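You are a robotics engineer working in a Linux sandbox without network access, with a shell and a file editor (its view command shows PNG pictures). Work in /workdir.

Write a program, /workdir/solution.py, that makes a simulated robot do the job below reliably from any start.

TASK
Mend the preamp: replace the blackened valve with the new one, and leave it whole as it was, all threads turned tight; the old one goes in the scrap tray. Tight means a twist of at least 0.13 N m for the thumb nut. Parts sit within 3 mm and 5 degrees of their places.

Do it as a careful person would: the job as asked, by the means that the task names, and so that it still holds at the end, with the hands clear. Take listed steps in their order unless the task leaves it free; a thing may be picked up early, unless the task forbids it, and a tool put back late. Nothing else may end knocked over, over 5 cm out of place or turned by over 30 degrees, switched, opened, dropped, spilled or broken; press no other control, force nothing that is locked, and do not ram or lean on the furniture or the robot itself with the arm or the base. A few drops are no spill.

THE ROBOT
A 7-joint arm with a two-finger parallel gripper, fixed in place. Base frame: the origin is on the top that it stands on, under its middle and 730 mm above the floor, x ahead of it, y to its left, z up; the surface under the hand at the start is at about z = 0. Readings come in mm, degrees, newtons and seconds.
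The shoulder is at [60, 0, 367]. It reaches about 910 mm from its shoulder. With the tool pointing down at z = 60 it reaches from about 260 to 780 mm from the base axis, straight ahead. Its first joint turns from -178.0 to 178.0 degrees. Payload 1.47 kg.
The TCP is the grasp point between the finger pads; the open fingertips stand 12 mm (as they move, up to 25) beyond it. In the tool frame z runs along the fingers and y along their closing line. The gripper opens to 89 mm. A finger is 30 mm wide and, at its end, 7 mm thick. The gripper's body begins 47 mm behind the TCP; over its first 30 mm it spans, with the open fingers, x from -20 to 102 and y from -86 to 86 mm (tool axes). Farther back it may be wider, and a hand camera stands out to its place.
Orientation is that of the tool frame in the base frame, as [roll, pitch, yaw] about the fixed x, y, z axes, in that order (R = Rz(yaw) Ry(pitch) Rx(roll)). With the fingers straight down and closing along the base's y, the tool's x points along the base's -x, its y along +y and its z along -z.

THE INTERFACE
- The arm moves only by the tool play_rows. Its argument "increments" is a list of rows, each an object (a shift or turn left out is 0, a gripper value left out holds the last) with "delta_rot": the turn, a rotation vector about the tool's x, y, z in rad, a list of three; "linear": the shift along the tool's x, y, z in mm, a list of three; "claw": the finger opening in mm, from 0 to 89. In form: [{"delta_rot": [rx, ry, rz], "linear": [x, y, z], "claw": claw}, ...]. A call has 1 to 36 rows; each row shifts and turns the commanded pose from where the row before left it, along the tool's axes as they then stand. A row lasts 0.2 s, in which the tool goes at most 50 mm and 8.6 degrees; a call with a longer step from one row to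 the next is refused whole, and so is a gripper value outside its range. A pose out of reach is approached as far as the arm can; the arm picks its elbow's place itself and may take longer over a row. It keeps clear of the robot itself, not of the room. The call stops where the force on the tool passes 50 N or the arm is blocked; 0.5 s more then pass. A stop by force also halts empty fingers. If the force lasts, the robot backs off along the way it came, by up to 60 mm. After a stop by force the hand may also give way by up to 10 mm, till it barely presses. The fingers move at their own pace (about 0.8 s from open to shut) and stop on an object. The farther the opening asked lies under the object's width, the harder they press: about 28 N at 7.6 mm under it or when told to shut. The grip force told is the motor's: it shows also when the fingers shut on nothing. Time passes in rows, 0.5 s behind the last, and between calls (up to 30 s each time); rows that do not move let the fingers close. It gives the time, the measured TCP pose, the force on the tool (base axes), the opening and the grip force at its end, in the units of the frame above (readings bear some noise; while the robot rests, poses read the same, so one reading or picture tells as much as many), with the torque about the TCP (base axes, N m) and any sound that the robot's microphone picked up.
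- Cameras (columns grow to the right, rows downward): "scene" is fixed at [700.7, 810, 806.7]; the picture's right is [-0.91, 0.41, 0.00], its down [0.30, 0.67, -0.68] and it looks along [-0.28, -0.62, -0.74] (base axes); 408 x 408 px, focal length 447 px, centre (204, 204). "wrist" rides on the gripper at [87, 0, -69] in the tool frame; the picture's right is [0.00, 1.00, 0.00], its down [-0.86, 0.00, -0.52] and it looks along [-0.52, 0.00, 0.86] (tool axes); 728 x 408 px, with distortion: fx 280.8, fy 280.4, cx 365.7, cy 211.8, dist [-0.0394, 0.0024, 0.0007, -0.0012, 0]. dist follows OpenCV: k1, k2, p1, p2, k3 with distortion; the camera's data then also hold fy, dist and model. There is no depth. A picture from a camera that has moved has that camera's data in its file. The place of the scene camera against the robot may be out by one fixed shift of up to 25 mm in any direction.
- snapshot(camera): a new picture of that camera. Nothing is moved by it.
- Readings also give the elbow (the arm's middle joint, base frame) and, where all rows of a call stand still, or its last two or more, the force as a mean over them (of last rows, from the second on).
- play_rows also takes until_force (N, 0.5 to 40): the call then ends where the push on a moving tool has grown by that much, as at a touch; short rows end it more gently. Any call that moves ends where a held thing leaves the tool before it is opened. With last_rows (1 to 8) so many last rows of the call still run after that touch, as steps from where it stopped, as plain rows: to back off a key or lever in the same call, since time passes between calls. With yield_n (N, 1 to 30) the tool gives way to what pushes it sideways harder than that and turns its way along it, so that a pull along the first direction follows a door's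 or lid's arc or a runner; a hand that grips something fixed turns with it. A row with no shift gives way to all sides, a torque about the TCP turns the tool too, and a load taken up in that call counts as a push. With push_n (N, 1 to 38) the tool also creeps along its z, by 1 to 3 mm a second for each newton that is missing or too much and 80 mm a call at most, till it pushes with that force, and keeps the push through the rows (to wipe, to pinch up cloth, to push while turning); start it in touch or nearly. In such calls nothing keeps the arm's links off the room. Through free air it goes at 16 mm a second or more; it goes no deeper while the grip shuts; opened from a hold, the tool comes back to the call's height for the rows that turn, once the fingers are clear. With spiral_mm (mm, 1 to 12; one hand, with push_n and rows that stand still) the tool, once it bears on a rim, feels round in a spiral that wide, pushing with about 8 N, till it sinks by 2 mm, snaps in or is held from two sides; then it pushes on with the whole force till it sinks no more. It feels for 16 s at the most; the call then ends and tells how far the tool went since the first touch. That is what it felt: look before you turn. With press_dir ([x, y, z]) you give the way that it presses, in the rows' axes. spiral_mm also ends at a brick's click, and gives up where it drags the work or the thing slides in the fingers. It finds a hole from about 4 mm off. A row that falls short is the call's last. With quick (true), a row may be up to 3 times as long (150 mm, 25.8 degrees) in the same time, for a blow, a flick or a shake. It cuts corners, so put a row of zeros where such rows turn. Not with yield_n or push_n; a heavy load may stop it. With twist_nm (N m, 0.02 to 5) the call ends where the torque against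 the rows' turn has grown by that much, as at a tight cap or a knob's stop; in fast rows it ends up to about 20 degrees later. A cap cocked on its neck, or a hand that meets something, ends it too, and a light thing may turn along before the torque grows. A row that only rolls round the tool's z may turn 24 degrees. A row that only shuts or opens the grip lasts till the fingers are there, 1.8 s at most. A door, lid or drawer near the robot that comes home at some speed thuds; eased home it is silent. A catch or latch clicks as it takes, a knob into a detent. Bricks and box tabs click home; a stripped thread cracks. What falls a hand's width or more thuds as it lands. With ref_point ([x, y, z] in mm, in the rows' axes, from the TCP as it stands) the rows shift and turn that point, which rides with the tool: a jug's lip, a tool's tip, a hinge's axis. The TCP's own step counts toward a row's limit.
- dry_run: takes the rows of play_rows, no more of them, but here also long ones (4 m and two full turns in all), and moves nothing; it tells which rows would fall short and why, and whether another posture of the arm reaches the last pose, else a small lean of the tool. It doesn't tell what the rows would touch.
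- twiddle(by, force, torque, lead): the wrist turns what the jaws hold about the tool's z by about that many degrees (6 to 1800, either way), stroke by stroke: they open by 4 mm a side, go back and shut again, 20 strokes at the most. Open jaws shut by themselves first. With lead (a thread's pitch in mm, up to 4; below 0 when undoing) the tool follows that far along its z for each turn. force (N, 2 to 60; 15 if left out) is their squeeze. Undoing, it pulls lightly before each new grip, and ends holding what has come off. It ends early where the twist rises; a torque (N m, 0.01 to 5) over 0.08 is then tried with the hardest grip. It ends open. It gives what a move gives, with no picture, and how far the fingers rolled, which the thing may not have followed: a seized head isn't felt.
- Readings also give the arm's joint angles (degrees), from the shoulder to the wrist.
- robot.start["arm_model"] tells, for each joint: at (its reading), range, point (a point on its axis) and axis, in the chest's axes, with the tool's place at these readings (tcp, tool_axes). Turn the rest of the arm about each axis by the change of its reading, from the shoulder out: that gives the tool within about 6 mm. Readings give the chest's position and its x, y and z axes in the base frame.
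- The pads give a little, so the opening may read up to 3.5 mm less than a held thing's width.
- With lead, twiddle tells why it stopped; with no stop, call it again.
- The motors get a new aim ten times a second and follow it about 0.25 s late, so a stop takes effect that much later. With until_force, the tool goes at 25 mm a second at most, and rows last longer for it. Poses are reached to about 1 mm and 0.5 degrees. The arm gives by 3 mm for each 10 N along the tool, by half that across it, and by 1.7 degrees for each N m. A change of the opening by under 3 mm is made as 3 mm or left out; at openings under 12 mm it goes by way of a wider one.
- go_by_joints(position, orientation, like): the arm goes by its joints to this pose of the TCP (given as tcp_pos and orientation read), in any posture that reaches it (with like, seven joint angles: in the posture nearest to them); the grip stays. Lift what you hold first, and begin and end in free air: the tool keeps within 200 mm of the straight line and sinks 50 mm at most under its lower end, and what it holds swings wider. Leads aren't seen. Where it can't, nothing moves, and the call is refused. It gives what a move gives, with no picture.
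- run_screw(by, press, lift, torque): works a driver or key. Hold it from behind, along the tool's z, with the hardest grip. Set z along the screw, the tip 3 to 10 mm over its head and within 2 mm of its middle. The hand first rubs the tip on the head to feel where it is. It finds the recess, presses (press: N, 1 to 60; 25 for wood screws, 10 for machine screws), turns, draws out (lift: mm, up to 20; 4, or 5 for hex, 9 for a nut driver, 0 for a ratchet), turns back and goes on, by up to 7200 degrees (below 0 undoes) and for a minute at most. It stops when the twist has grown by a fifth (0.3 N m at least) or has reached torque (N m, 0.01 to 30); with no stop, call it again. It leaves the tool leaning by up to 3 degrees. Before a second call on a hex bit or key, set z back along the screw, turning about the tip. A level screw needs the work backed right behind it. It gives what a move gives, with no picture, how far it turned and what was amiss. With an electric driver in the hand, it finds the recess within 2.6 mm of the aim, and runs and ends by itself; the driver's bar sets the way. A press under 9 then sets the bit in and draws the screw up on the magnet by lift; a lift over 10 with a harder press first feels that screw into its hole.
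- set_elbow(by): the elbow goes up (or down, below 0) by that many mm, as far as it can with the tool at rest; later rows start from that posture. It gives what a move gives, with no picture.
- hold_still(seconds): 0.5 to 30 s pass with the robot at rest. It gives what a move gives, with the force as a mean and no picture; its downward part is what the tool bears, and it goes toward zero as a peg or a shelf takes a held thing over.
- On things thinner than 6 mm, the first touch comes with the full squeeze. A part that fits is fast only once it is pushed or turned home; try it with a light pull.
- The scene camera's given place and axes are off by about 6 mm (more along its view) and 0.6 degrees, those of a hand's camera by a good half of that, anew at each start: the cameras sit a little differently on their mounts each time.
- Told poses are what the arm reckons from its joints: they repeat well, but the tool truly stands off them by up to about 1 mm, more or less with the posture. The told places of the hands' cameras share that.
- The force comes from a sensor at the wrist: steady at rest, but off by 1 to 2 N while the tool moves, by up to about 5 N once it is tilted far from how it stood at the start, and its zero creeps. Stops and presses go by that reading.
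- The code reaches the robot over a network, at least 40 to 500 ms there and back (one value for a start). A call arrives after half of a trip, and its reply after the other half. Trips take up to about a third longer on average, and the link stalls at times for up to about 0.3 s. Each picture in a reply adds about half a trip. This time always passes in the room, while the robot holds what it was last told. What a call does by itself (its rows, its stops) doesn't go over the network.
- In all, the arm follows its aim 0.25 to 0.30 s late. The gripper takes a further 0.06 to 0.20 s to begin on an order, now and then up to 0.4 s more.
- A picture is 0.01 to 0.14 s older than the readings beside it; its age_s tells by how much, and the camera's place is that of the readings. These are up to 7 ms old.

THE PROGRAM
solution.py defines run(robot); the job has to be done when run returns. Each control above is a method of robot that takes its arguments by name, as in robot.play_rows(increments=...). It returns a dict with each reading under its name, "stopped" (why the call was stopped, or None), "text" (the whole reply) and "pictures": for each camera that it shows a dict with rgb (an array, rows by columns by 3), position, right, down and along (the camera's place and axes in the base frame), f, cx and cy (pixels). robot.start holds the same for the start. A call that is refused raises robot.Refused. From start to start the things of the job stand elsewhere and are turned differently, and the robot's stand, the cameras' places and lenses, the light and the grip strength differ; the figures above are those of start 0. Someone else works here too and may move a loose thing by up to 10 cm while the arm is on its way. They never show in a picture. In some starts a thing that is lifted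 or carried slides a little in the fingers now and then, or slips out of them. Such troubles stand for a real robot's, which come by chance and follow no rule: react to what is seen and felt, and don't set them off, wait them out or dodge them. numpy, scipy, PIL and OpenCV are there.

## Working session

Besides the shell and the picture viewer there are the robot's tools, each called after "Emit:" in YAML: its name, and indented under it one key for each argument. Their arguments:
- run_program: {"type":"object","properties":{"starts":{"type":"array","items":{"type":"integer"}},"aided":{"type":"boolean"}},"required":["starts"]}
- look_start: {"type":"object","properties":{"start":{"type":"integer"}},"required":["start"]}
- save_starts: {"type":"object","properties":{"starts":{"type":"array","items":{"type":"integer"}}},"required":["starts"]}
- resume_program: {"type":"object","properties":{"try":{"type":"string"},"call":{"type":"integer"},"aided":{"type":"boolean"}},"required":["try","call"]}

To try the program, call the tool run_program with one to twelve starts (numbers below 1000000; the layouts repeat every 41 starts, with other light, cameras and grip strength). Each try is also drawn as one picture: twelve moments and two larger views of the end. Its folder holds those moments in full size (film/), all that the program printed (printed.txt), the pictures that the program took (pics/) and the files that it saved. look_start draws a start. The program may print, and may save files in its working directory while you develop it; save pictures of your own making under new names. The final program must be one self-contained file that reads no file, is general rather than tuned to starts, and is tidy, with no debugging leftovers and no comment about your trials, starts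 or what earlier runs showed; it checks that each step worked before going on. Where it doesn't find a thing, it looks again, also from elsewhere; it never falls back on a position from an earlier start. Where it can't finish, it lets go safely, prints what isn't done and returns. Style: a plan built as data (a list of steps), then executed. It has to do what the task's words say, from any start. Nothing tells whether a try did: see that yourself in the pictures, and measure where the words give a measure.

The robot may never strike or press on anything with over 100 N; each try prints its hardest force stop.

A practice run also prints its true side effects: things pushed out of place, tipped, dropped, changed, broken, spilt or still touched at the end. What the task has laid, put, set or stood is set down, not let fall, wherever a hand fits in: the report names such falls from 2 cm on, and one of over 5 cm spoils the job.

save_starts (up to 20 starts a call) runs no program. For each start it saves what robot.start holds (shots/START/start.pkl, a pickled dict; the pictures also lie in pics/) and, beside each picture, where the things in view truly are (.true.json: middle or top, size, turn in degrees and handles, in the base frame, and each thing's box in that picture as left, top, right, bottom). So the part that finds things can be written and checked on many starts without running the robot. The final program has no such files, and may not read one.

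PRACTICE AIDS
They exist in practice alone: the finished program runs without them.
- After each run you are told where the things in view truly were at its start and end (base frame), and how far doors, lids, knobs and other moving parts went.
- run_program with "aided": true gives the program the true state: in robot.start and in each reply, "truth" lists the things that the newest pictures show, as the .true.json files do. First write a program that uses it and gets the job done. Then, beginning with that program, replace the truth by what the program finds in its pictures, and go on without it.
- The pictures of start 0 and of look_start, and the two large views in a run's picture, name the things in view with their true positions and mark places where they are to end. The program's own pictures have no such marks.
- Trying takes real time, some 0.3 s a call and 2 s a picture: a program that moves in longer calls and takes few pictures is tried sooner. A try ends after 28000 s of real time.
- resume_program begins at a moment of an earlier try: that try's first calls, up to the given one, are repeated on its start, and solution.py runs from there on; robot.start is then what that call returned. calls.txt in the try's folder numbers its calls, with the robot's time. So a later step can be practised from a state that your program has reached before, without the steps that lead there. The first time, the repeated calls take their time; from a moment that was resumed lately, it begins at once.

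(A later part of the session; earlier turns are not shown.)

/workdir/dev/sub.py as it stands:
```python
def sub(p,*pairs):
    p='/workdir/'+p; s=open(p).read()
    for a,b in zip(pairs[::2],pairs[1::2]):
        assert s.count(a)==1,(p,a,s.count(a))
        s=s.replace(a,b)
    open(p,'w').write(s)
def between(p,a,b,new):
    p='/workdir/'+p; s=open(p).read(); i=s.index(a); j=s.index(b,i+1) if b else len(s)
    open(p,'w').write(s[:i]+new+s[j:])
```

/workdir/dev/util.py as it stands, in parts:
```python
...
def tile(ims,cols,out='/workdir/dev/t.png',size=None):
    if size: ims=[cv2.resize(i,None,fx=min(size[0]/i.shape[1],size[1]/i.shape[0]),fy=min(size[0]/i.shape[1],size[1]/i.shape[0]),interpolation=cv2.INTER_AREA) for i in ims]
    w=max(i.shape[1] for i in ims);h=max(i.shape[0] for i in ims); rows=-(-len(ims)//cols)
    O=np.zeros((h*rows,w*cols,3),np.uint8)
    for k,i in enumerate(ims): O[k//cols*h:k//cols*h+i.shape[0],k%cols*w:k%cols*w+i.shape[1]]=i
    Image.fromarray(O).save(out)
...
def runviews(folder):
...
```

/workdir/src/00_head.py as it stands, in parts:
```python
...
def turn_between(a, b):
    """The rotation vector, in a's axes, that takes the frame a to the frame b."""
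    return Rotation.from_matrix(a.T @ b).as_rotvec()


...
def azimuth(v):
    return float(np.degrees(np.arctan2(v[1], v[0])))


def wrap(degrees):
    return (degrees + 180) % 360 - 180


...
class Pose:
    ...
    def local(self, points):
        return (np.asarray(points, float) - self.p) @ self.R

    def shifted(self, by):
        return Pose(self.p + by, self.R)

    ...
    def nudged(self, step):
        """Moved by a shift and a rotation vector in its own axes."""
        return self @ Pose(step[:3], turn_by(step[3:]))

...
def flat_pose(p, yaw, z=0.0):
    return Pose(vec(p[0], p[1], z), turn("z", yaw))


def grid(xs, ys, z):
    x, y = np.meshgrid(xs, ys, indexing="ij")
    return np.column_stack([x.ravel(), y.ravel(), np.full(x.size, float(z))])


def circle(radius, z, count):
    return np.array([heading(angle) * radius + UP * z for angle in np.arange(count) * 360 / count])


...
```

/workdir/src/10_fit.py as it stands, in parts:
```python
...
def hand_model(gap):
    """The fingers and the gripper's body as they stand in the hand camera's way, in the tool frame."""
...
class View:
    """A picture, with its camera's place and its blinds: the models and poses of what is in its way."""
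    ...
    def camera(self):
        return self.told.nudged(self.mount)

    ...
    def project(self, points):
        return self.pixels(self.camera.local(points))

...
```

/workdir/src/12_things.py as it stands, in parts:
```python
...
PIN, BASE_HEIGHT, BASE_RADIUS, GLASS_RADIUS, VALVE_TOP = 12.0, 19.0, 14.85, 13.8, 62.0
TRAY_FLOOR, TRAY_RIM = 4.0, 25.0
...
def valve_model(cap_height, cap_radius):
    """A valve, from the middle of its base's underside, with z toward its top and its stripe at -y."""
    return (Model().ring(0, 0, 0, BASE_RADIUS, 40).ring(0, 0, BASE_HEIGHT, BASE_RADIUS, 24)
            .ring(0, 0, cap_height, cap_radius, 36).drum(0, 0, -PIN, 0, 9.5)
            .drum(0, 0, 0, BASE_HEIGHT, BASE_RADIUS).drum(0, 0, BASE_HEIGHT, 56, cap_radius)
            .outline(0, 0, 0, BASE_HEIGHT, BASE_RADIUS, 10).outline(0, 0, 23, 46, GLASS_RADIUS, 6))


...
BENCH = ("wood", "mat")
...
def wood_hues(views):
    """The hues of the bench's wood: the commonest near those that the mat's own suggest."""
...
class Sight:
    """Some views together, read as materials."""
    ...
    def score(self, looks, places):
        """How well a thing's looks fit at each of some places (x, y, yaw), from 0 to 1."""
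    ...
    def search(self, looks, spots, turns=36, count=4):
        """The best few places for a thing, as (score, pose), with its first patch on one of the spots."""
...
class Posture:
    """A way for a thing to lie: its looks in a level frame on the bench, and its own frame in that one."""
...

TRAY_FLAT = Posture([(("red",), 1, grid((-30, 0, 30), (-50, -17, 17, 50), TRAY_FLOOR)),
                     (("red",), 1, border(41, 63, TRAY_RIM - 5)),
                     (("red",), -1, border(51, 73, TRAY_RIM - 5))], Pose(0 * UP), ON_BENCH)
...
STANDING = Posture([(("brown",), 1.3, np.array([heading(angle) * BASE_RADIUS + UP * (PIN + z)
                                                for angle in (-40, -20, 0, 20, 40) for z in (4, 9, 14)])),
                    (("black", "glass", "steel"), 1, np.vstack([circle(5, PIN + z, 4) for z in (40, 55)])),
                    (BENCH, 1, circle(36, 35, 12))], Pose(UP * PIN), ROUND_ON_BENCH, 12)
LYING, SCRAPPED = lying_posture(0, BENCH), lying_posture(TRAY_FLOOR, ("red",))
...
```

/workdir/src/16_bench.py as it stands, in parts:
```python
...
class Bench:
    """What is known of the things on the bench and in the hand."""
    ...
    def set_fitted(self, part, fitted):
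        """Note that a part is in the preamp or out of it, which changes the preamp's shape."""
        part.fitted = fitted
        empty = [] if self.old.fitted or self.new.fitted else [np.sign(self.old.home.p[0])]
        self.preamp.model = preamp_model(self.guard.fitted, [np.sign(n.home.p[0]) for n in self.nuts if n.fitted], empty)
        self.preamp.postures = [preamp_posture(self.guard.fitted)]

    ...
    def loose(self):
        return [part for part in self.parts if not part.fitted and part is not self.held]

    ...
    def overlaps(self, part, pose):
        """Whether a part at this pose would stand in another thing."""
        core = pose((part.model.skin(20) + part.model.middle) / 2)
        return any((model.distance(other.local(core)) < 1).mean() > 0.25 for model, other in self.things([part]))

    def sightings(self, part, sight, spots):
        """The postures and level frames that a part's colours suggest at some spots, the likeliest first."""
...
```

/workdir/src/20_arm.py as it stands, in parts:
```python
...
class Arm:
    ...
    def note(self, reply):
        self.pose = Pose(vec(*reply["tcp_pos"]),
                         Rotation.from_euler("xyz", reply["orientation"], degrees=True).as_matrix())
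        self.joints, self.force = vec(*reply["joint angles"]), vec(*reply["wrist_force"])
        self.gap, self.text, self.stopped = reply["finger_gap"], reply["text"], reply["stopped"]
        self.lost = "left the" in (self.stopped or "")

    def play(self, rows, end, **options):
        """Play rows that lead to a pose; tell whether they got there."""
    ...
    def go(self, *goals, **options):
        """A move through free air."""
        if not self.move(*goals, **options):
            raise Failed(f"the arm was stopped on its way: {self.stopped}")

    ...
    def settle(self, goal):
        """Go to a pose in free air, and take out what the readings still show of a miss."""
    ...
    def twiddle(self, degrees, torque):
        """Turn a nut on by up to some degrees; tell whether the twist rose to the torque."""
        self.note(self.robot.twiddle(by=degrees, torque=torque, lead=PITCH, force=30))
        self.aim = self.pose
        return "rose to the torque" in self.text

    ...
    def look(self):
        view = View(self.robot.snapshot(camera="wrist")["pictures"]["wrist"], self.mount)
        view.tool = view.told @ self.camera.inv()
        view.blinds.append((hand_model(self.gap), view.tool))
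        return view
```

```bash
cd /workdir; for s in 5 7; do W=170 dev/ctx 031 $s "FAILED the stripe" 40 0 | grep -v 'travel<\|touch<touch<travel'; done
```

```text
#213 look
#214 388.10 touch<touch<set_down uf5 [512.1,228.3,66.8] az -134.70 q7 25 F [0.4,-0.5,-0.4] Mz 0.04 gap 27.60 
#215 390.10 touch<touch<set_down uf3.0 [512.4,227.9,59.7] az -134.70 q7 24 F [0.4,-1.0,0.6] Mz 0.07 gap 27.60 STOP touch@6
#216 390.90 set_down<park<stand_new_valve [512.4,228.1,59.7] az -134.70 q7 24 F [0.4,-1.0,0.6] Mz 0.08 gap 27.60 
#217 392.10 grip<set_down<park [512.3,228.0,59.7] az -134.70 q7 24 F [0.4,-0.7,0.1] Mz 0.07 gap 50.40 
#218 393.60 set_down<park<stand_new_valve [490.6,206.8,93.6] az -134.70 q7 25 F [0.3,-0.5,0.1] Mz 0.06 gap 50.40 
#223 look
 fit 100 match 0.79 moved [-0.99 -1.12 -0.13] [-0. -0. 0.]
 best(45) 100 match 0.65 moved [-3.29 -6.01 -0.3 ] [-1.32 -0.26 0. ]
 seen new valve True [523.67 238.79 11.87] -134.72 err [ 0.7 -0.2] true z 37.0 yaw -162.0 tilt 0
 stripe None None [-110.0,-162.0]
#227 look
 fit 100 match 0.82 moved [ 1.26 -0.75 0.09] [-0. -0. 0.]
 best(45) 100 match 0.60 moved [ 2.95 -8.53 -0.09] [ 2.35 -0.02 0. ]
 seen new valve True [524.93 238.03 12.09] -134.72 err [ 1.9 -1. ] true z 37.0 yaw -162.0 tilt 0
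 stripe -28.53 -163.25 [-110.0,-162.0]
#231 look
 fit 100 match 0.94 moved [-0.83 -0.17 -0.01] [-0. -0. 0.]
 seen new valve True [524.09 237.86 11.99] -134.72 err [ 1.1 -1.1] true z 37.0 yaw -162.0 tilt 0
#232 419.80 come_down<close_on<pick_up [524.2,238.0,99.8] az 46.80 q7 -20 F [0.4,-0.4,0.5] Mz -0.01 gap 46.40 
#233 422.20 touch<touch<come_down uf6 [524.3,238.2,66.3] az 46.80 q7 -20 F [0.4,-0.3,0.5] Mz -0.01 gap 46.40 
#234 423.50 grip<shut_on<close_on [524.0,238.2,66.1] az 46.80 q7 -20 F [0.5,-0.2,0.6] Mz -0.01 gap 27.60 
 hold [-0.09 0. 54.11] [ 180. -0.1 -178.48]
#235 424.70 pick_up<fit_new_valve [523.9,237.6,76.1] az 46.80 q7 -20 F [0.5,-0.3,-0.1] Mz -0.01 gap 27.60 
#236 425.70 pick_up<fit_new_valve [524.0,237.7,111.0] az 46.80 q7 -20 F [0.4,-0.3,-0.3] Mz -0.01 gap 27.60 
#237 look
 best(3) 100 match 0.87 moved [-0.57 0.11 2.23] [-0.09 -0. 0. ]
 grasp [-0.4 -0.49 51.88] [ 179.91 -0.1 -178.48] vs home
 stripe None None [-110.0,-161.0]
 FAILED the stripe on the new valve is not to be seen
#193 347.00 pick_up<stand_new_valve<fit_new_valve [519.8,207.0,38.5] az -74.60 q7 148 F [-0.1,1.1,-0.7] Mz 0.00 gap 27.30 
#194 348.60 pick_up<stand_new_valve<fit_new_valve [511.1,240.5,56.8] az -74.60 q7 147 F [0.2,0.8,-0.5] Mz -0.03 gap 27.30 
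#195 look
 best(1) 100 match 0.89 moved [-1.19 0.38 -0.99] [ 0.03 -0. 0.02]
 grasp [19.1 1.04 47.31] [179.94 40.37 -0.14] vs home
#197 353.20 swing<swing<travel [472.8,169.5,141.3] az -65.10 q7 91 F [-0.2,0.8,-0.6] Mz 0.07 gap 27.30 
#198 354.90 swing<swing<travel [533.7,136.5,180.1] az -60.50 q7 41 F [-0.3,0.1,-0.6] Mz -0.02 gap 27.30 
#200 look
#201 360.90 touch<touch<set_down uf5 [533.9,136.5,68.8] az -60.50 q7 34 F [-0.3,0.7,-0.7] Mz -0.01 gap 27.30 
#202 362.70 touch<touch<set_down uf3.0 [533.9,136.6,62.0] az -60.50 q7 34 F [-0.4,0.7,0.5] Mz 0.03 gap 27.30 STOP touch@6
#203 363.50 set_down<park<stand_new_valve [534.1,136.6,63.0] az -60.50 q7 34 F [-0.3,0.8,-0.9] Mz 0.00 gap 27.30 
#204 364.70 grip<set_down<park [534.1,136.7,63.0] az -60.50 q7 34 F [-0.2,0.7,-0.4] Mz 0.01 gap 50.00 
#205 366.10 set_down<park<stand_new_valve [549.0,110.9,97.4] az -60.50 q7 36 F [0.0,0.3,0.1] Mz 0.01 gap 50.00 
#210 look
 fit 100 match 0.70 moved [ 0.89 -0.69 -0.1 ] [ 0. -0. -0.]
 best(45) 100 match 0.52 moved [-0.64 -6.38 0.09] [ 1.91 0.19 -0.17]
 best(15) 100 match 0.80 moved [ 1.49 2.53 -0.05] [-0. 0. 0.]
 seen new valve True [527.53 149.1 11.95] -60.20 err [0.5 0.1] true z 37.0 yaw -68.0 tilt 0
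 stripe None None [-115.0,-68.0]
#214 look
 fit 100 match 0.79 moved [-0.07 -0.11 -0.05] [-0. -0. 0.]
 best(15) 100 match 0.77 moved [-1.67 3.21 -0.04] [-0. -0. 0.]
 seen new valve True [527.46 148.99 11.95] -60.20 err [ 0.5 -0. ] true z 37.0 yaw -68.0 tilt 0
 stripe None None [-115.0,-68.0]
#218 look
 fit 100 match 0.74 moved [ 0.35 1.33 -0.02] [ 0. -0. 0.]
 seen new valve True [527.81 150.32 11.98] -60.20 err [0.8 1.3] true z 37.0 yaw -68.0 tilt 0
 stripe None None [-115.0,-68.0]
 FAILED the stripe on the new valve is not to be seen
```

```bash
cd /workdir; cat > dev/q2.py <<'E'
exec(open('/workdir/dev/util.py').read())
ims=[]
for f,ns in (('031_start5',(223,227,237)),('031_start7',(210,214,218))):
    V=runviews('/workdir/runs/'+f)
    for n in ns:
        v=V[n]; pose=v.tool@v.grasp if v.held else v.parts['new valve']
        u=v.project(pose((0,0,20))).astype(int)
        ims.append(cv2.resize(np.clip(v.rgb[max(u[1]-75,0):u[1]+75,u[0]-75:u[0]+75]*1.3,0,255).astype(np.uint8),None,fx=2.4,fy=2.4,interpolation=cv2.INTER_CUBIC))
        T=[t for t in v.r['truth'] if t['name']=='valve' and abs(t['centre'][2]-61)>3][0]
        print(n,wrap(T['yaw']-90-azimuth(v.camera.p-pose.p)))
tile(ims,3)
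E
python dev/q2.py
```

```text
223 81.84863009140838
227 -37.65972898026331
237 62.5926182520696
210 -177.44661130950013
214 63.60037091532564
218 -56.16711958871167
```

View /workdir/dev/t.png

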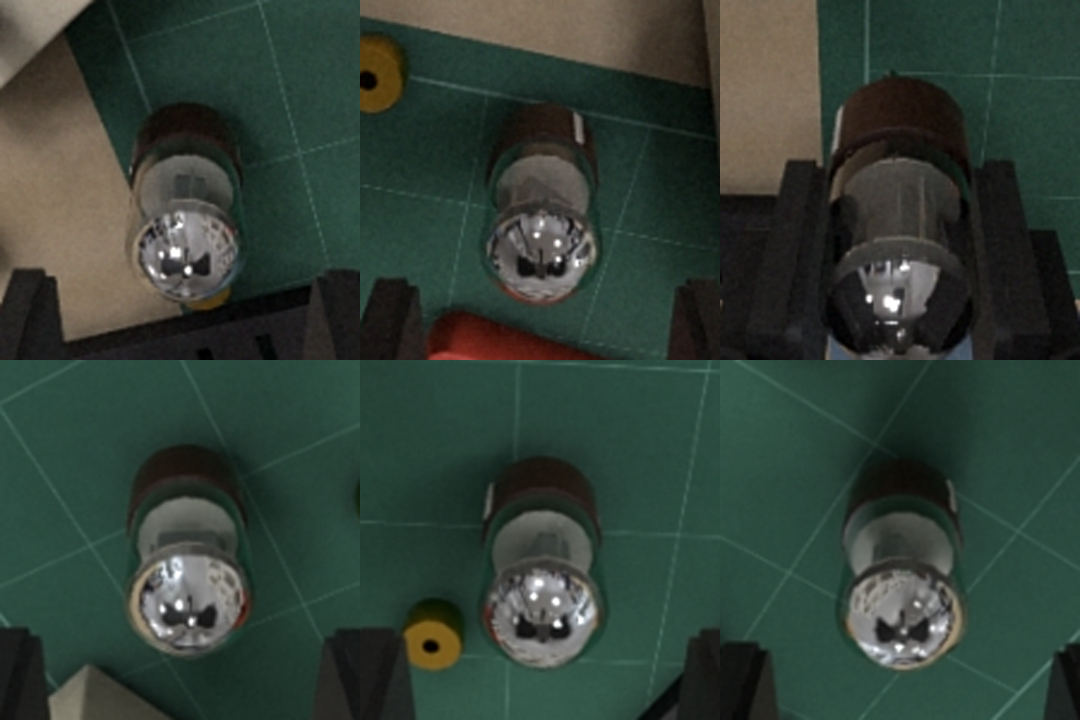

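```bash
cd /workdir; for s in 5 7; do grep -A45 'FAILED the stripe' runs/031_start$s/trace.txt | grep -v 'travel<\|swing<\|seen \(pre\|scrap\|guard\|left\|right\|black\)' | sed -e 's/, /,/g' | cut -c1-170 | awk '/search/{last=last"\n"$0; n++; next} {if(/new valve|fit|best/ && n){split(last,a,"\n"); for(i=(n>1?n:2);i<=n+1;i++) print a[i]}; last=""; n=0; print}'; done
```

```text
   FAILED the stripe on the new valve is not to be seen
#238 428.60 touch<touch<recover {'until_force': 15} [524.0,237.8,156.5] az 46.80 q7 -20 F [0.4,-0.1,-0.2] Mz -0.01 gap 27.60  
#241 435.10 touch<touch<travel {'until_force': 10} [675.2,239.8,109.9] az 46.80 q7 -26 F [0.5,-0.2,-0.1] Mz -0.01 gap 27.60  
#242 look
#243 437.60 touch<touch<set_down {'until_force': 5} [675.4,239.9,73.9] az 46.80 q7 -26 F [0.5,-0.3,0.0] Mz -0.01 gap 27.60  
#244 439.50 touch<touch<set_down {'until_force': 3.0} [675.6,239.9,66.3] az 46.80 q7 -26 F [0.5,-0.1,1.0] Mz -0.02 gap 27.60 STOP stopped in row 7: the force on the tool 
#245 440.40 set_down<park<put_aside  [675.3,239.9,66.7] az 46.80 q7 -26 F [0.5,-0.3,-0.1] Mz -0.02 gap 27.60  
#246 441.60 grip<set_down<park  [675.3,239.9,66.8] az 46.80 q7 -26 F [0.6,-0.3,0.4] Mz -0.02 gap 46.40  
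#247 443.10 set_down<park<put_aside  [674.8,239.7,110.7] az 46.80 q7 -26 F [0.6,-0.2,0.1] Mz -0.02 gap 46.40  
#248 445.70 survey<recover  [675.1,239.7,328.3] az 46.80 q7 -25 F [0.3,-0.3,0.5] Mz -0.02 gap 0.00  
#250 look
#252 look
#254 look
   search [(0.58,[101,810]),(0.57,[85,857]),(0.55,[65,880]),(0.51,[55,816])]
   search [(0.56,[114,820]),(0.56,[125,790]),(0.5,[151,765]),(0.5,[90,855])]
   seen new valve True [100.75 809.57  15.  ] 105.00 err [-486.7  425.7] true z 61.0 yaw -110.0 tilt 0
#257 look
   fit 100 match 0.09 moved [-1.27  1.43 -0.04] [-0.25 -0.02 -0.  ]
   search [(0.53,[228,713]),(0.47,[212,730]),(0.45,[56,940]),(0.42,[36,953])]
   search [(0.5,[228,737]),(0.49,[31,940]),(0.4,[220,709]),(0.37,[58,953])]
   best(45) 100 match 0.52 moved [-3.71  4.35  0.04] [-10.62   0.46   0.16]
   seen new valve False
   FAILED the new valve isn't where it was
#258 463.20 grip<recover  [59.3,749.5,204.7] az 66.00 q7 39 F [0.2,-0.3,0.2] Mz 0.01 gap 32.00  
#259 464.80 survey<recover  [58.7,749.8,330.8] az 66.00 q7 35 F [0.4,-0.4,0.5] Mz 0.02 gap 0.00  
   FAILED the stripe on the new valve is not to be seen
#219 392.50 grip<recover  [525.1,149.9,110.9] az -102.10 q7 119 F [-0.2,0.5,0.1] Mz -0.01 gap 59.90  
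#220 394.90 touch<touch<recover {'until_force': 15} [524.9,149.9,156.1] az -102.10 q7 119 F [-0.1,0.8,-0.3] Mz 0.00 gap 59.90  
#221 396.50 survey<recover  [523.3,149.6,329.7] az -102.00 q7 120 F [-0.2,0.7,-0.4] Mz 0.01 gap 0.00  
#223 look
#225 look
#227 look
   search [(0.61,[370,-126]),(0.56,[75,784]),(0.54,[5,678]),(0.53,[44,782])]
   search [(0.53,[241,942]),(0.52,[82,772]),(0.5,[155,669]),(0.47,[103,708])]
   seen new valve True [ 370.28 -125.89   15.  ] -136.50 err [-137.8  -99.1] true z 19.0 yaw 49.0 tilt 92
#229 look
   fit 100 match 0.35 moved [ 1.15  0.58 -0.01] [ 0.31  0.04 -0.  ]
   search [(0.5,[281,-61]),(0.48,[263,-30]),(0.47,[356,-107]),(0.43,[327,-85])]
   search [(0.47,[279,-40]),(0.44,[380,-139]),(0.41,[334,-123]),(0.4,[316,-100])]
   seen new valve False
   FAILED the new valve isn't where it was
#230 409.90 grip<recover  [354.8,-140.8,224.4] az 0.20 q7 -25 F [0.2,0.9,-0.2] Mz 0.00 gap 32.10  
#231 411.80 survey<recover  [355.1,-140.9,329.7] az 0.20 q7 -25 F [-0.1,0.5,-0.3] Mz 0.00 gap 0.00  
#233 look
#235 look
#237 look
```

```bash
cd /workdir; cat > dev/q2.py <<'E'
exec(open('/workdir/dev/util.py').read())
ims=[]
for f,ns in (('031_start5',(250,252,254)),('031_start7',(223,225,227))):
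    V=runviews('/workdir/runs/'+f)
    T=[t for n in ns for t in V[n].r['truth'] if t['name']=='valve' and abs(t['centre'][2]-61)>3][0]
    pose=flat_pose(T['centre'],0)
    for n in ns:
        v=V[n]
        u=v.project(pose((0,0,35))).astype(int)
        ims.append(cv2.resize(np.clip(v.rgb[max(u[1]-45,0):u[1]+45,max(u[0]-45,0):u[0]+45]*1.3,0,255).astype(np.uint8),None,fx=3.6,fy=3.6,interpolation=cv2.INTER_CUBIC))
    S=Sight([V[n] for n in ns],V[ns[0]].r['wood'])
    pl=np.array([[*pose.p[:2],y] for y in range(0,360,30)])
    print(S.score(STANDING.looks,pl).max(),[round(S.score([l],pl).max(),2) for l in STANDING.looks])
    print([fit([V[n]],valve_model(46,12),pose@STANDING.offset,ROUND_ON_BENCH)[1] for n in ns])
tile(ims,3)
E
python dev/q2.py
```

```text
0.43072405 [np.float32(0.12), np.float32(0.97), np.float32(0.99)]
[np.float64(0.9010989010989011), np.float64(0.8181818181818182), np.float64(0.9230769230769231)]
0.3147651 [np.float32(0.06), np.float32(0.97), np.float32(0.97)]
[np.float64(0.7802197802197802), np.float64(0.8333333333333334), np.float64(0.6629213483146067)]
```

View /workdir/dev/t.png

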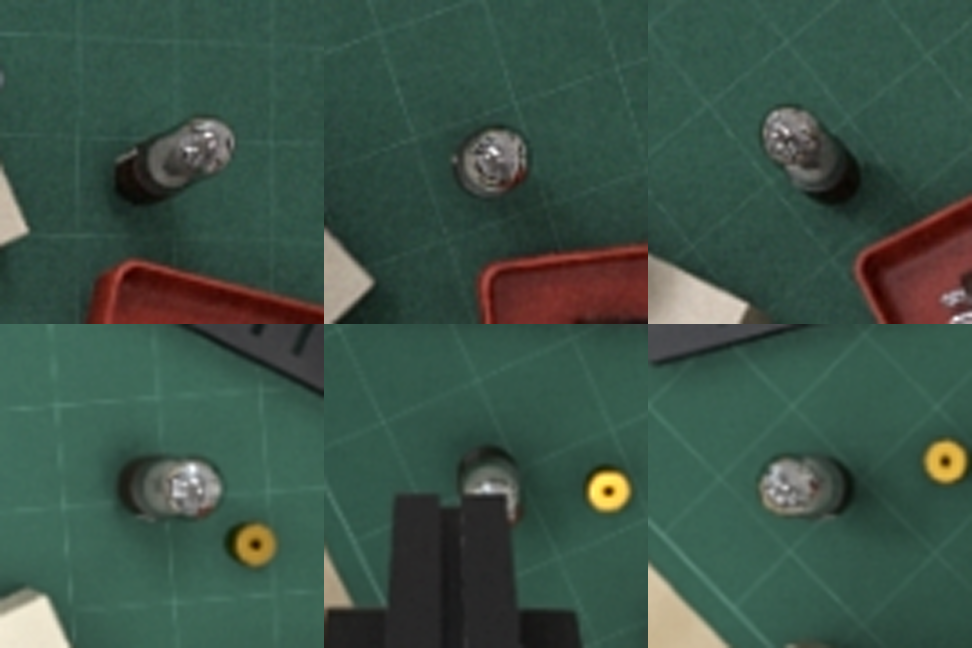

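```bash
cd /workdir; sed -n '35,89p' runs/031_start0/trace.txt | grep 'unscrew' | sed -e 's/, /,/g' -e 's/  */ /g' -e 's/<remove_nut//'| cut -c1-120 | head -42; sed -n '346,451p' runs/031_start0/trace.txt | grep 'vs home\|sink.*until' | sed -e 's/, /,/g' -e 's/  */ /g' | cut -c1-110
```

```text
#25 36.40 come_down<straddle<unscrew [569.1,453.0,167.1] az 41.70 q7 0 F [0.5,-0.3,0.1] Mz -0.01 gap 31.60 
#27 41.30 roll<roll_to<unscrew [569.7,453.0,132.1] az -108.50 q7 139 F [0.1,-0.1,-0.1] Mz 0.01 gap 31.60 
#28 42.70 grip<shut_on<unscrew [570.6,452.6,132.7] az -108.40 q7 139 F [2.3,-0.9,0.3] Mz -0.03 gap 19.50 
#29 46.00 roll<unscrew [570.5,452.8,133.2] az -168.20 q7 -138 F [2.8,0.5,0.1] Mz -0.01 gap 19.20 
#30 47.40 grip<unscrew [569.2,452.9,134.2] az -168.20 q7 -138 F [0.3,0.1,0.2] Mz 0.00 gap 32.50 
#31 50.70 roll<roll_to<unscrew [569.5,453.8,134.2] az -108.60 q7 139 F [0.1,0.1,0.3] Mz 0.01 gap 32.50 
#32 52.30 grip<shut_on<unscrew [570.7,452.7,133.8] az -108.50 q7 139 F [2.5,-0.3,0.0] Mz 0.01 gap 19.50 
#33 55.90 roll<unscrew [570.9,453.0,134.1] az -168.20 q7 -138 F [5.3,2.7,-0.9] Mz -0.01 gap 19.20 
#34 57.60 grip<unscrew [570.8,453.1,134.0] az -168.00 q7 -138 F [0.3,-0.4,0.1] Mz 0.01 gap 32.50 
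#35 61.00 roll<roll_to<unscrew [569.0,452.9,135.3] az -108.50 q7 140 F [-0.1,0.3,0.2] Mz 0.00 gap 32.50 
#36 62.40 grip<shut_on<unscrew [569.9,452.5,135.3] az -108.40 q7 139 F [2.2,0.1,0.1] Mz -0.01 gap 20.10 
#37 66.50 roll<unscrew [569.5,452.9,135.6] az -168.50 q7 -138 F [1.7,0.8,-0.9] Mz 0.03 gap 20.10 
#38 68.60 grip<unscrew [569.2,452.9,136.4] az -168.50 q7 -138 F [0.3,0.1,0.2] Mz 0.01 gap 31.90 
#39 72.00 roll<roll_to<unscrew [570.1,452.5,136.6] az -108.50 q7 139 F [0.2,0.2,-0.4] Mz 0.01 gap 31.90 
#40 73.30 grip<shut_on<unscrew [570.0,452.8,136.5] az -108.30 q7 139 F [0.1,0.2,0.3] Mz -0.01 gap 20.10 
#41 77.60 roll<unscrew [569.8,453.0,136.9] az -168.20 q7 -138 F [1.3,0.7,-1.9] Mz 0.01 gap 20.10 
#42 79.80 grip<unscrew [569.6,453.2,137.5] az -168.20 q7 -138 F [0.3,-0.2,0.3] Mz 0.01 gap 31.90 
#43 83.10 roll<roll_to<unscrew [568.5,453.3,137.5] az -108.60 q7 139 F [0.0,0.2,-0.2] Mz 0.02 gap 31.90 
#44 84.40 grip<shut_on<unscrew [569.7,452.8,137.7] az -108.50 q7 139 F [1.4,0.3,0.3] Mz 0.00 gap 19.20 
#45 87.80 roll<unscrew [568.8,452.9,138.0] az -168.30 q7 -138 F [-2.0,0.7,0.3] Mz 0.00 gap 18.90 
#46 89.00 grip<unscrew [569.9,452.5,139.2] az -168.30 q7 -138 F [0.2,-0.3,0.0] Mz 0.00 gap 32.50 
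#47 92.40 roll<roll_to<unscrew [569.0,452.8,139.1] az -108.40 q7 139 F [0.2,0.2,0.1] Mz 0.01 gap 32.50 
#48 93.70 grip<shut_on<unscrew [569.1,452.8,139.0] az -108.40 q7 139 F [0.1,0.1,0.2] Mz 0.00 gap 20.10 
#49 97.10 roll<unscrew [568.8,453.0,139.3] az -168.30 q7 -138 F [-2.2,0.5,0.1] Mz 0.03 gap 20.10 
#50 98.20 grip<unscrew [569.6,453.0,140.6] az -168.30 q7 -138 F [0.2,0.3,-0.2] Mz 0.00 gap 31.90 
#51 101.60 roll<roll_to<unscrew [569.5,452.6,141.1] az -108.50 q7 139 F [0.2,0.4,-0.1] Mz 0.02 gap 31.90 
#52 103.00 grip<shut_on<unscrew [569.1,452.6,140.8] az -108.20 q7 139 F [-0.2,0.3,0.5] Mz 0.01 gap 20.10 
#53 106.30 roll<unscrew [568.6,452.9,141.0] az -168.30 q7 -138 F [-1.6,1.3,-0.2] Mz -0.01 gap 20.10 
#54 107.70 grip<unscrew [569.6,452.9,141.7] az -168.20 q7 -138 F [-0.1,0.1,-0.1] Mz 0.01 gap 31.90 
#55 111.10 roll<roll_to<unscrew [568.5,453.6,141.6] az -108.40 q7 139 F [0.0,0.3,0.0] Mz 0.00 gap 31.90 
#56 112.50 grip<shut_on<unscrew [569.2,453.4,141.9] az -108.30 q7 139 F [0.8,0.2,0.0] Mz 0.00 gap 18.90 
#57 115.80 roll<unscrew [569.0,453.0,141.6] az -168.00 q7 -138 F [0.0,0.3,0.1] Mz 0.01 gap 18.90 
#58 117.60 unscrew [569.2,453.1,145.6] az -168.20 q7 -138 F [-0.1,-0.1,-0.2] Mz -0.01 gap 18.90 
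#59 118.90 unscrew [569.1,453.1,149.6] az -168.20 q7 -138 F [0.1,0.0,-0.7] Mz 0.00 gap 18.90 
#60 120.30 unscrew [569.0,452.6,171.7] az -168.20 q7 -138 F [-0.1,-0.1,-0.4] Mz 0.00 gap 18.90 
 grasp [ 1.12 0.59 14.71] [179.99 0.22 179.91] vs home
 grasp [ 1.08 0.62 14.73] [179.98 0.22 179.88] vs home [ 1.69 0.62 12. ]
#265 515.00 touch<touch<sink {'until_force': 4} [535.5,377.9,131.3] az 67.00 q7 -28 F [1.5,0.8,-1.2] Mz 0.06 g
 grasp [ 1.09 0.63 14.69] [179.98 0.21 179.87] vs home [ 0.66 -1.01 11.54]
#272 521.80 touch<touch<sink {'until_force': 4} [534.4,377.3,131.6] az 66.90 q7 -28 F [-0.1,-0.2,-0.1] Mz 0.00
 grasp [ 0.97 0.6 14.9 ] [179.98 0.26 179.87] vs home [ 2.01 -1.77 12.01]
#279 528.50 touch<touch<sink {'until_force': 4} [534.8,377.7,131.6] az 66.90 q7 -28 F [0.3,-0.6,0.0] Mz 0.04 g
 grasp [ 1.1 0.6 14.62] [179.98 0.29 179.87] vs home [ 1.22 -1.59 12.09]
#286 535.40 touch<touch<sink {'until_force': 4} [535.7,376.4,131.8] az 66.90 q7 -28 F [-0.2,-0.3,-0.5] Mz 0.01
 grasp [ 1.13 0.63 14.66] [179.99 0.32 179.87] vs home [ 1.74 -0.26 12. ]
#290 539.40 touch<touch<sink {'until_force': 4} [535.1,377.2,131.9] az 66.90 q7 -28 F [0.1,-0.1,-0.1] Mz 0.01 
 grasp [ 1.01 0.6 14.81] [179.98 0.33 179.87] vs home [ 1.68 -1.08 12.01]
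#294 543.10 touch<touch<sink {'until_force': 4} [534.4,376.5,131.7] az 66.90 q7 -28 F [-0.1,-0.3,0.3] Mz 0.02 
 grasp [ 1.01 0.62 14.85] [180. 0.33 179.86] vs home [ 2.59 -1.58 12.01]
#301 549.90 touch<touch<sink {'until_force': 4} [534.6,377.2,131.8] az 66.90 q7 -28 F [-0.2,-0.4,1.9] Mz -0.03
 grasp [ 1.05 0.61 14.68] [-180. 0.35 179.85] vs home [ 1.82 -1.78 12. ]
#308 556.80 touch<touch<sink {'until_force': 4} [533.8,377.2,131.6] az 66.90 q7 -28 F [-0.2,-0.5,0.8] Mz -0.01
 grasp [ 1.07 0.63 14.63] [180. 0.37 179.86] vs home [ 2.13 -2.09 12. ]
#312 560.80 touch<touch<sink {'until_force': 4} [535.0,376.9,131.7] az 66.90 q7 -28 F [-0.2,-0.7,0.4] Mz 0.01 
 grasp [ 1.02 0.62 14.76] [179.99 0.38 179.83] vs home [ 1.81 -0.86 12.01]
#319 568.30 touch<touch<sink {'until_force': 4} [536.0,377.7,123.5] az 66.80 q7 -28 F [1.3,2.0,-1.9] Mz -0.04 
```

```bash
cd /workdir; cat > /tmp/e1.py <<'E'
import sys; sys.path.insert(0,'/workdir/dev')
from sub import *
between('src/20_arm.py','    def play(self, rows, end','    def go(self, *goals','''    def play(self, poses, claw=None, **options):
        """Play a row for each pose, carrying over what rounding leaves; tell whether nothing stopped the arm."""
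        rows, here = [], self.aim
        for pose in poses:
            shift, twist = here.local(pose.p).round(1), turn_between(here.R, pose.R).round(3)
            rows.append({"linear": shift.tolist(), "delta_rot": twist.tolist()})
            here = here.nudged(np.r_[shift, twist])
        if claw is not None:
            rows[0]["claw"] = float(claw)
        for first in range(0, len(rows), 36):
            self.note(self.robot.play_rows(increments=rows[first:first + 36], **options))
            if self.stopped:
                self.aim = self.pose
                return False
        self.aim = here
        return True

    def move(self, *goals, step=40.0, rest=0, **options):
        """Go in straight lines through some poses, and rest for some rows; tell whether nothing stopped the arm."""
        poses = []
        for start, goal in zip((self.aim, *goals), goals):
            way = np.r_[start.local(goal.p), turn_between(start.R, goal.R)]
            count = int(max(np.linalg.norm(way[:3]) / step, np.linalg.norm(way[3:]) / np.radians(8))) + 1
            poses += [start.nudged(way * (i + 1) / count) for i in range(count)]
        return self.play(poses + poses[-1:] * rest, **options)

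''')
between('src/20_arm.py','    def settle(self, goal)','    def twiddle(','''    def settle(self, goal):
        """Go to a pose in free air, and take out most of what the readings still show of a miss."""
        self.go(goal, step=10)
        for _ in range(2):
            miss = goal.p - self.pose.p
            if np.linalg.norm(miss * (1, 1, 0.5)) < 0.7:
                break
            self.aim = self.aim.shifted(-0.6 * miss)
            self.go(goal)

    def roll(self, degrees, advance=0.0, **options):
        """Roll about the tool's axis while advancing along it."""
        count = int(abs(degrees) / 23.5) + 1
        way = vec(0, 0, advance, 0, 0, np.radians(degrees))
        return self.play([self.aim.nudged(way * (i + 1) / count) for i in range(count)], **options)

    def grip(self, opening):
        self.play([self.aim], claw=opening)

    def press(self, force):
        """Push along the tool's axis, feeling round for a hole till the held thing sinks no more."""
        self.play([self.aim] * 4, push_n=force, spiral_mm=3)
        self.aim = self.pose

''')
between('src/20_arm.py','    def look(self):',None,'''    def look(self):
        """A view from the hand camera, placed by the tool's readings, with which its own data don't quite agree."""
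        self.note(self.robot.hold_still(seconds=0.5))
        view = View(self.robot.snapshot(camera="wrist")["pictures"]["wrist"], self.mount)
        view.tool, view.told = self.pose, self.pose @ self.camera
        view.blinds.append((hand_model(self.gap), view.tool))
        return view


''')
between('src/12_things.py','STANDING = Posture(','LYING, SCRAPPED','''STANDING = Posture([(("black", "glass", "steel"), 1, circle(7, PIN + VALVE_TOP - 3, 8)),
                    (("black", "glass", "steel", "brown"), 1,
                     np.vstack([circle(7, PIN + z, 4) for z in (3, 15, 30, 45)])),
                    (BENCH, 1, circle(30, 40, 12))], Pose(UP * PIN), ROUND_ON_BENCH, 1)
''')
between('src/16_bench.py','    def sightings(self',None,'''    def sightings(self, part, postures, sight, spots):
        """The postures and level frames that a part's colours suggest at some spots, the likeliest first."""
        found = []
        for posture in postures:
            for score, place in sight.search(posture.looks, spots, posture.turns):
                if score > 0.5 and not self.overlaps(part, place @ posture.offset):
                    if part.pose:
                        score -= min(np.linalg.norm((part.pose.p - place.p)[:2]), 100) / 1000
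                        if part in (self.guard, self.tray) and place.R[:, 0] @ part.pose.R[:, 0] < 0:
                            place = place @ flat_pose(0 * UP, 180)
                        if posture.slack is ROUND_ON_BENCH:
                            place = flat_pose(place.p, part.pose.yaw)
                    found.append((score, posture, place))
        return [entry[1:] for entry in sorted(found, key=lambda entry: -entry[0])]

    def spot(self, part, sight, spots):
        """Look for a loose part, in its usual posture, at some spots by its colours; tell whether it is there."""
        for posture, place in self.sightings(part, part.postures[:1], sight, spots):
            part.pose, part.posture = place @ posture.offset, posture
            return True
        return False

    def confirm(self, part, sight, spots=None):
        """Bring a loose part's pose up to date by its edges; tell whether it is near there, or at one of some spots."""
        views, guess = sight.views, part.place @ part.posture.offset
        best = *fit(views, part.model, guess, part.posture.slack, (6, 4, 3, 2, 2, 1.5)), part.posture
        if best[1] < (0.75 if part is self.preamp else 0.9):
            if spots is None:
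                around = np.arange(-140, 141, 4)
                spots = grid(around, around, 0) + part.pose.p * (1, 1, 0)
            for posture, place in self.sightings(part, part.postures, sight, spots):
                yaws = (0,) if posture.slack is ROUND_ON_BENCH else (0, 6, -6)
                guesses = [place @ flat_pose((x, y), yaw) @ posture.offset
                           for y, x, yaw in product((0, 3, -3), (0, 4, -4, 8, -8), yaws)]
                found = *best_fit(views, part.model, guesses, posture.slack), posture
                best = max(best, found, key=lambda entry: entry[1])
                if best[1] > 0.75:
                    break
        if best[1] > 0.55:
            part.pose, _, part.posture = best
        return best[1] > 0.55


''')
E
python /tmp/e1.py; tail -5 src/16_bench.py; head -3 src/20_arm.py; tail -4 src/20_arm.py; head -3 src/30_hand.py
cat > dev/q3.py <<'E'
exec(open('/workdir/dev/util.py').read())
import re,time
span=np.arange(-1000,1000,6); ALL=grid(span,span,0)
for f in sys.argv[1:]:
    V=runviews('/workdir/runs/'+f); ns=sorted(V)
    S=[n for n in ns if V[n].tool.p[2]>380 and n>20]
    for i in range(0,len(S)-2,3):
        vs=[V[n] for n in S[i:i+3]]; b=Bench(); r=vs[0].r; b.wood=wood_hues(vs)
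        b.old.home=b.new.home=Pose(vec(30,0,36))
        for p in b.parts:
            fitted,pose=r['parts'][p.name]; p.fitted=fitted; p.pose=pose and Pose(*pose)
        b.set_fitted(b.guard,b.guard.fitted)
        spots=ALL[np.linalg.norm(ALL-b.preamp.pose.p,axis=1)<500]
        out=[]
        for p in b.loose():
            p.posture=p.postures[0] if 'valve' not in p.name else STANDING if p.pose.tilt<30 else SCRAPPED if p is b.old else LYING
        for p in b.loose():
            old=p.pose; p.pose=p.pose.shifted(vec(40,40,0)); t=time.time(); ms=[]
            bf=best_fit
            def best_fit(*a,**k):
                r=bf(*a,**k); ms.append(round(float(r[1]),2)); return r
            ok=b.confirm(p,Sight(vs,b.wood),spots); best_fit=bf
            c=p.pose((0,0,25)) if 'valve' in p.name else p.pose((0,18,0)) if p.name=='preamp' else p.pose.p
            T=[np.linalg.norm(np.array(t.get('centre',t.get('top')))[:2]-c[:2]) for v in vs for t in v.r['truth'] if t['name'].split()[-1]==p.name.split()[-1]]
            out.append(f"{p.name[:7]} {ok} {ms} e{min(T+[999]):.0f} {time.time()-t:.0f}s")
            if not ok: p.pose=old
        print(f,S[i],'; '.join(out))
E
python dev/q3.py 031_start0 031_start5 031_start7 026_start0 026_start5 026_start7 025_start7
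```

```text
        if best[1] > 0.55:
            part.pose, _, part.posture = best
        return best[1] > 0.55


# ----------------------------------------------------------------------- arm

class Chain:
        view.blinds.append((hand_model(self.gap), view.tool))
        return view


# ------------------------------------------------------------------- handling

HOVER, CRUISE = 45.0, 230.0
031_start0 456 preamp True [0.91] e1 1s; scrap t False [0.48, 0.53, 0.54] e57 3s; right t True [0.92] e1 0s; blacken True [0.94] e2 1s
031_start0 563 preamp True [0.9] e2 0s; scrap t True [0.87] e3 0s; blacken True [0.97] e2 1s
031_start5 250 preamp True [0.94] e2 0s; scrap t True [0.87] e2 0s; guard True [0.94] e2 0s; left th True [0.94] e2 0s; right t True [0.88] e2 0s; blacken True [0.39, 0.39, 0.37, 0.81] e2 2s; new val True [0.84] e3 1s
031_start5 261 preamp True [0.95] e2 0s; scrap t True [0.89] e3 0s; guard True [0.94] e2 0s; left th True [0.95] e2 0s; right t True [0.86] e2 0s; blacken True [0.86] e3 1s; new val False [0.44, 0.38, 0.45] e645 2s
031_start7 223 preamp True [0.93] e2 0s; scrap t False [0.54, 0.38, 0.47] e55 2s; guard True [1.0] e1 0s; left th True [0.9] e1 0s; right t True [0.92] e1 0s; blacken True [0.39, 0.89] e1 1s; new val True [0.76] e1 1s
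031_start7 233 preamp True [0.95] e2 0s; scrap t False [0.53, 0.41, 0.46] e46 2s; guard True [1.0] e1 0s; left th True [0.9] e1 0s; right t True [0.94] e1 0s; blacken True [0.84] e1 1s; new val False [0.35, 0.51] e114 1s
026_start0 68 preamp True [0.93] e2 0s; scrap t True [0.95] e2 0s; left th True [0.97] e1 0s; new val True [0.86] e2 1s
026_start0 306 preamp True [0.96] e1 0s; scrap t True [0.87] e2 0s; guard True [0.99] e1 0s; left th True [0.98] e1 0s; right t True [0.97] e1 0s; blacken True [0.94] e2 1s; new val True [0.79] e1 1s
026_start5 230 preamp True [0.94] e2 0s; scrap t True [0.86] e3 0s; guard True [0.92] e2 0s; left th True [0.93] e2 0s; right t True [0.92] e2 0s; blacken True [0.37, 0.42, 0.43, 0.85] e2 2s; new val True [0.85] e3 1s
026_start7 130 preamp True [0.95] e2 0s; scrap t True [0.85] e0 0s; left th True [0.9] e1 0s; new val True [0.79] e2 1s
026_start7 394 preamp True [0.99] e1 0s; scrap t True [0.94] e2 0s; guard True [0.99] e1 0s; left th True [0.94] e1 0s; right t True [0.97] e1 0s; blacken True [0.85] e1 1s; new val True [0.78] e1 1s
025_start7 230 preamp True [0.96] e2 0s; scrap t True [0.9] e2 0s; guard True [1.0] e1 0s; left th True [0.92] e1 0s; right t True [0.96] e2 0s; blacken True [0.87] e2 1s; new val True [0.8] e5 1s
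```

```bash
cd /workdir; python - <<'E'
import sys; sys.path.insert(0,'/workdir/dev')
from sub import *
sub('src/12_things.py','''TRAY_FLAT = Posture([(("red",), 1, grid((-30, 0, 30), (-50, -17, 17, 50), TRAY_FLOOR)),
''','''TRAY_FLAT = Posture([(("red",), 0.1, grid((22, 30), (44, 52), TRAY_FLOOR)),
                     (("red",), 1, grid((-30, 0, 30), (-50, -17, 17, 50), TRAY_FLOOR)),
''')
E
cat > dev/q4.py <<'E'
exec(open('/workdir/dev/util.py').read())
span=np.arange(-1000,1000,6); ALL=grid(span,span,0)
for f,ns in (('031_start5',(261,263,265)),('031_start7',(233,235,237))):
    V=runviews('/workdir/runs/'+f); vs=[V[n] for n in ns]
    T=[t for n in ns for t in V[n].r['truth'] if t['name']=='valve' and abs(t['centre'][2]-61)>3][0]
    S=Sight(vs,wood_hues(vs)); print(T['centre'],[(round(s,2),p.p) for s,p in S.search(STANDING.looks,ALL[np.linalg.norm(ALL-vs[0].parts['preamp'].p,axis=1)<500],1,8)])
    pl=np.array([[*T['centre'][:2],0]]); print(S.score(STANDING.looks,pl).max(),[round(S.score([l],pl).max(),2) for l in STANDING.looks])
E
python dev/q4.py
```

```text
[675.0, 240.0, 37.0] [(0.89, array([675. , 239.5,   0. ])), (0.83, array([382., 248.,   0.])), (0.78, array([416., 217.,   0.])), (0.74, array([623.5, 334.5,   0. ])), (0.74, array([434.5, 201. ,   0. ])), (0.74, array([467.5, 171. ,   0. ])), (0.69, array([632.5, 358.5,   0. ])), (0.66, array([796.,  94.,   0.]))]
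0.8837101 [np.float32(0.91), np.float32(0.82), np.float32(0.93)]
[527.0, 149.0, 37.0] [(0.95, array([527., 150.,   0.])), (0.79, array([398.,  65.,   0.])), (0.75, array([605. , 205.5,   0. ])), (0.74, array([415. ,  96.5,   0. ])), (0.72, array([624.5, 133. ,   0. ])), (0.66, array([671., -61.,   0.])), (0.65, array([690.5, -51. ,   0. ])), (0.58, array([ 593. , -150.5,    0. ]))]
0.94495356 [np.float32(0.94), np.float32(0.9), np.float32(0.99)]
```

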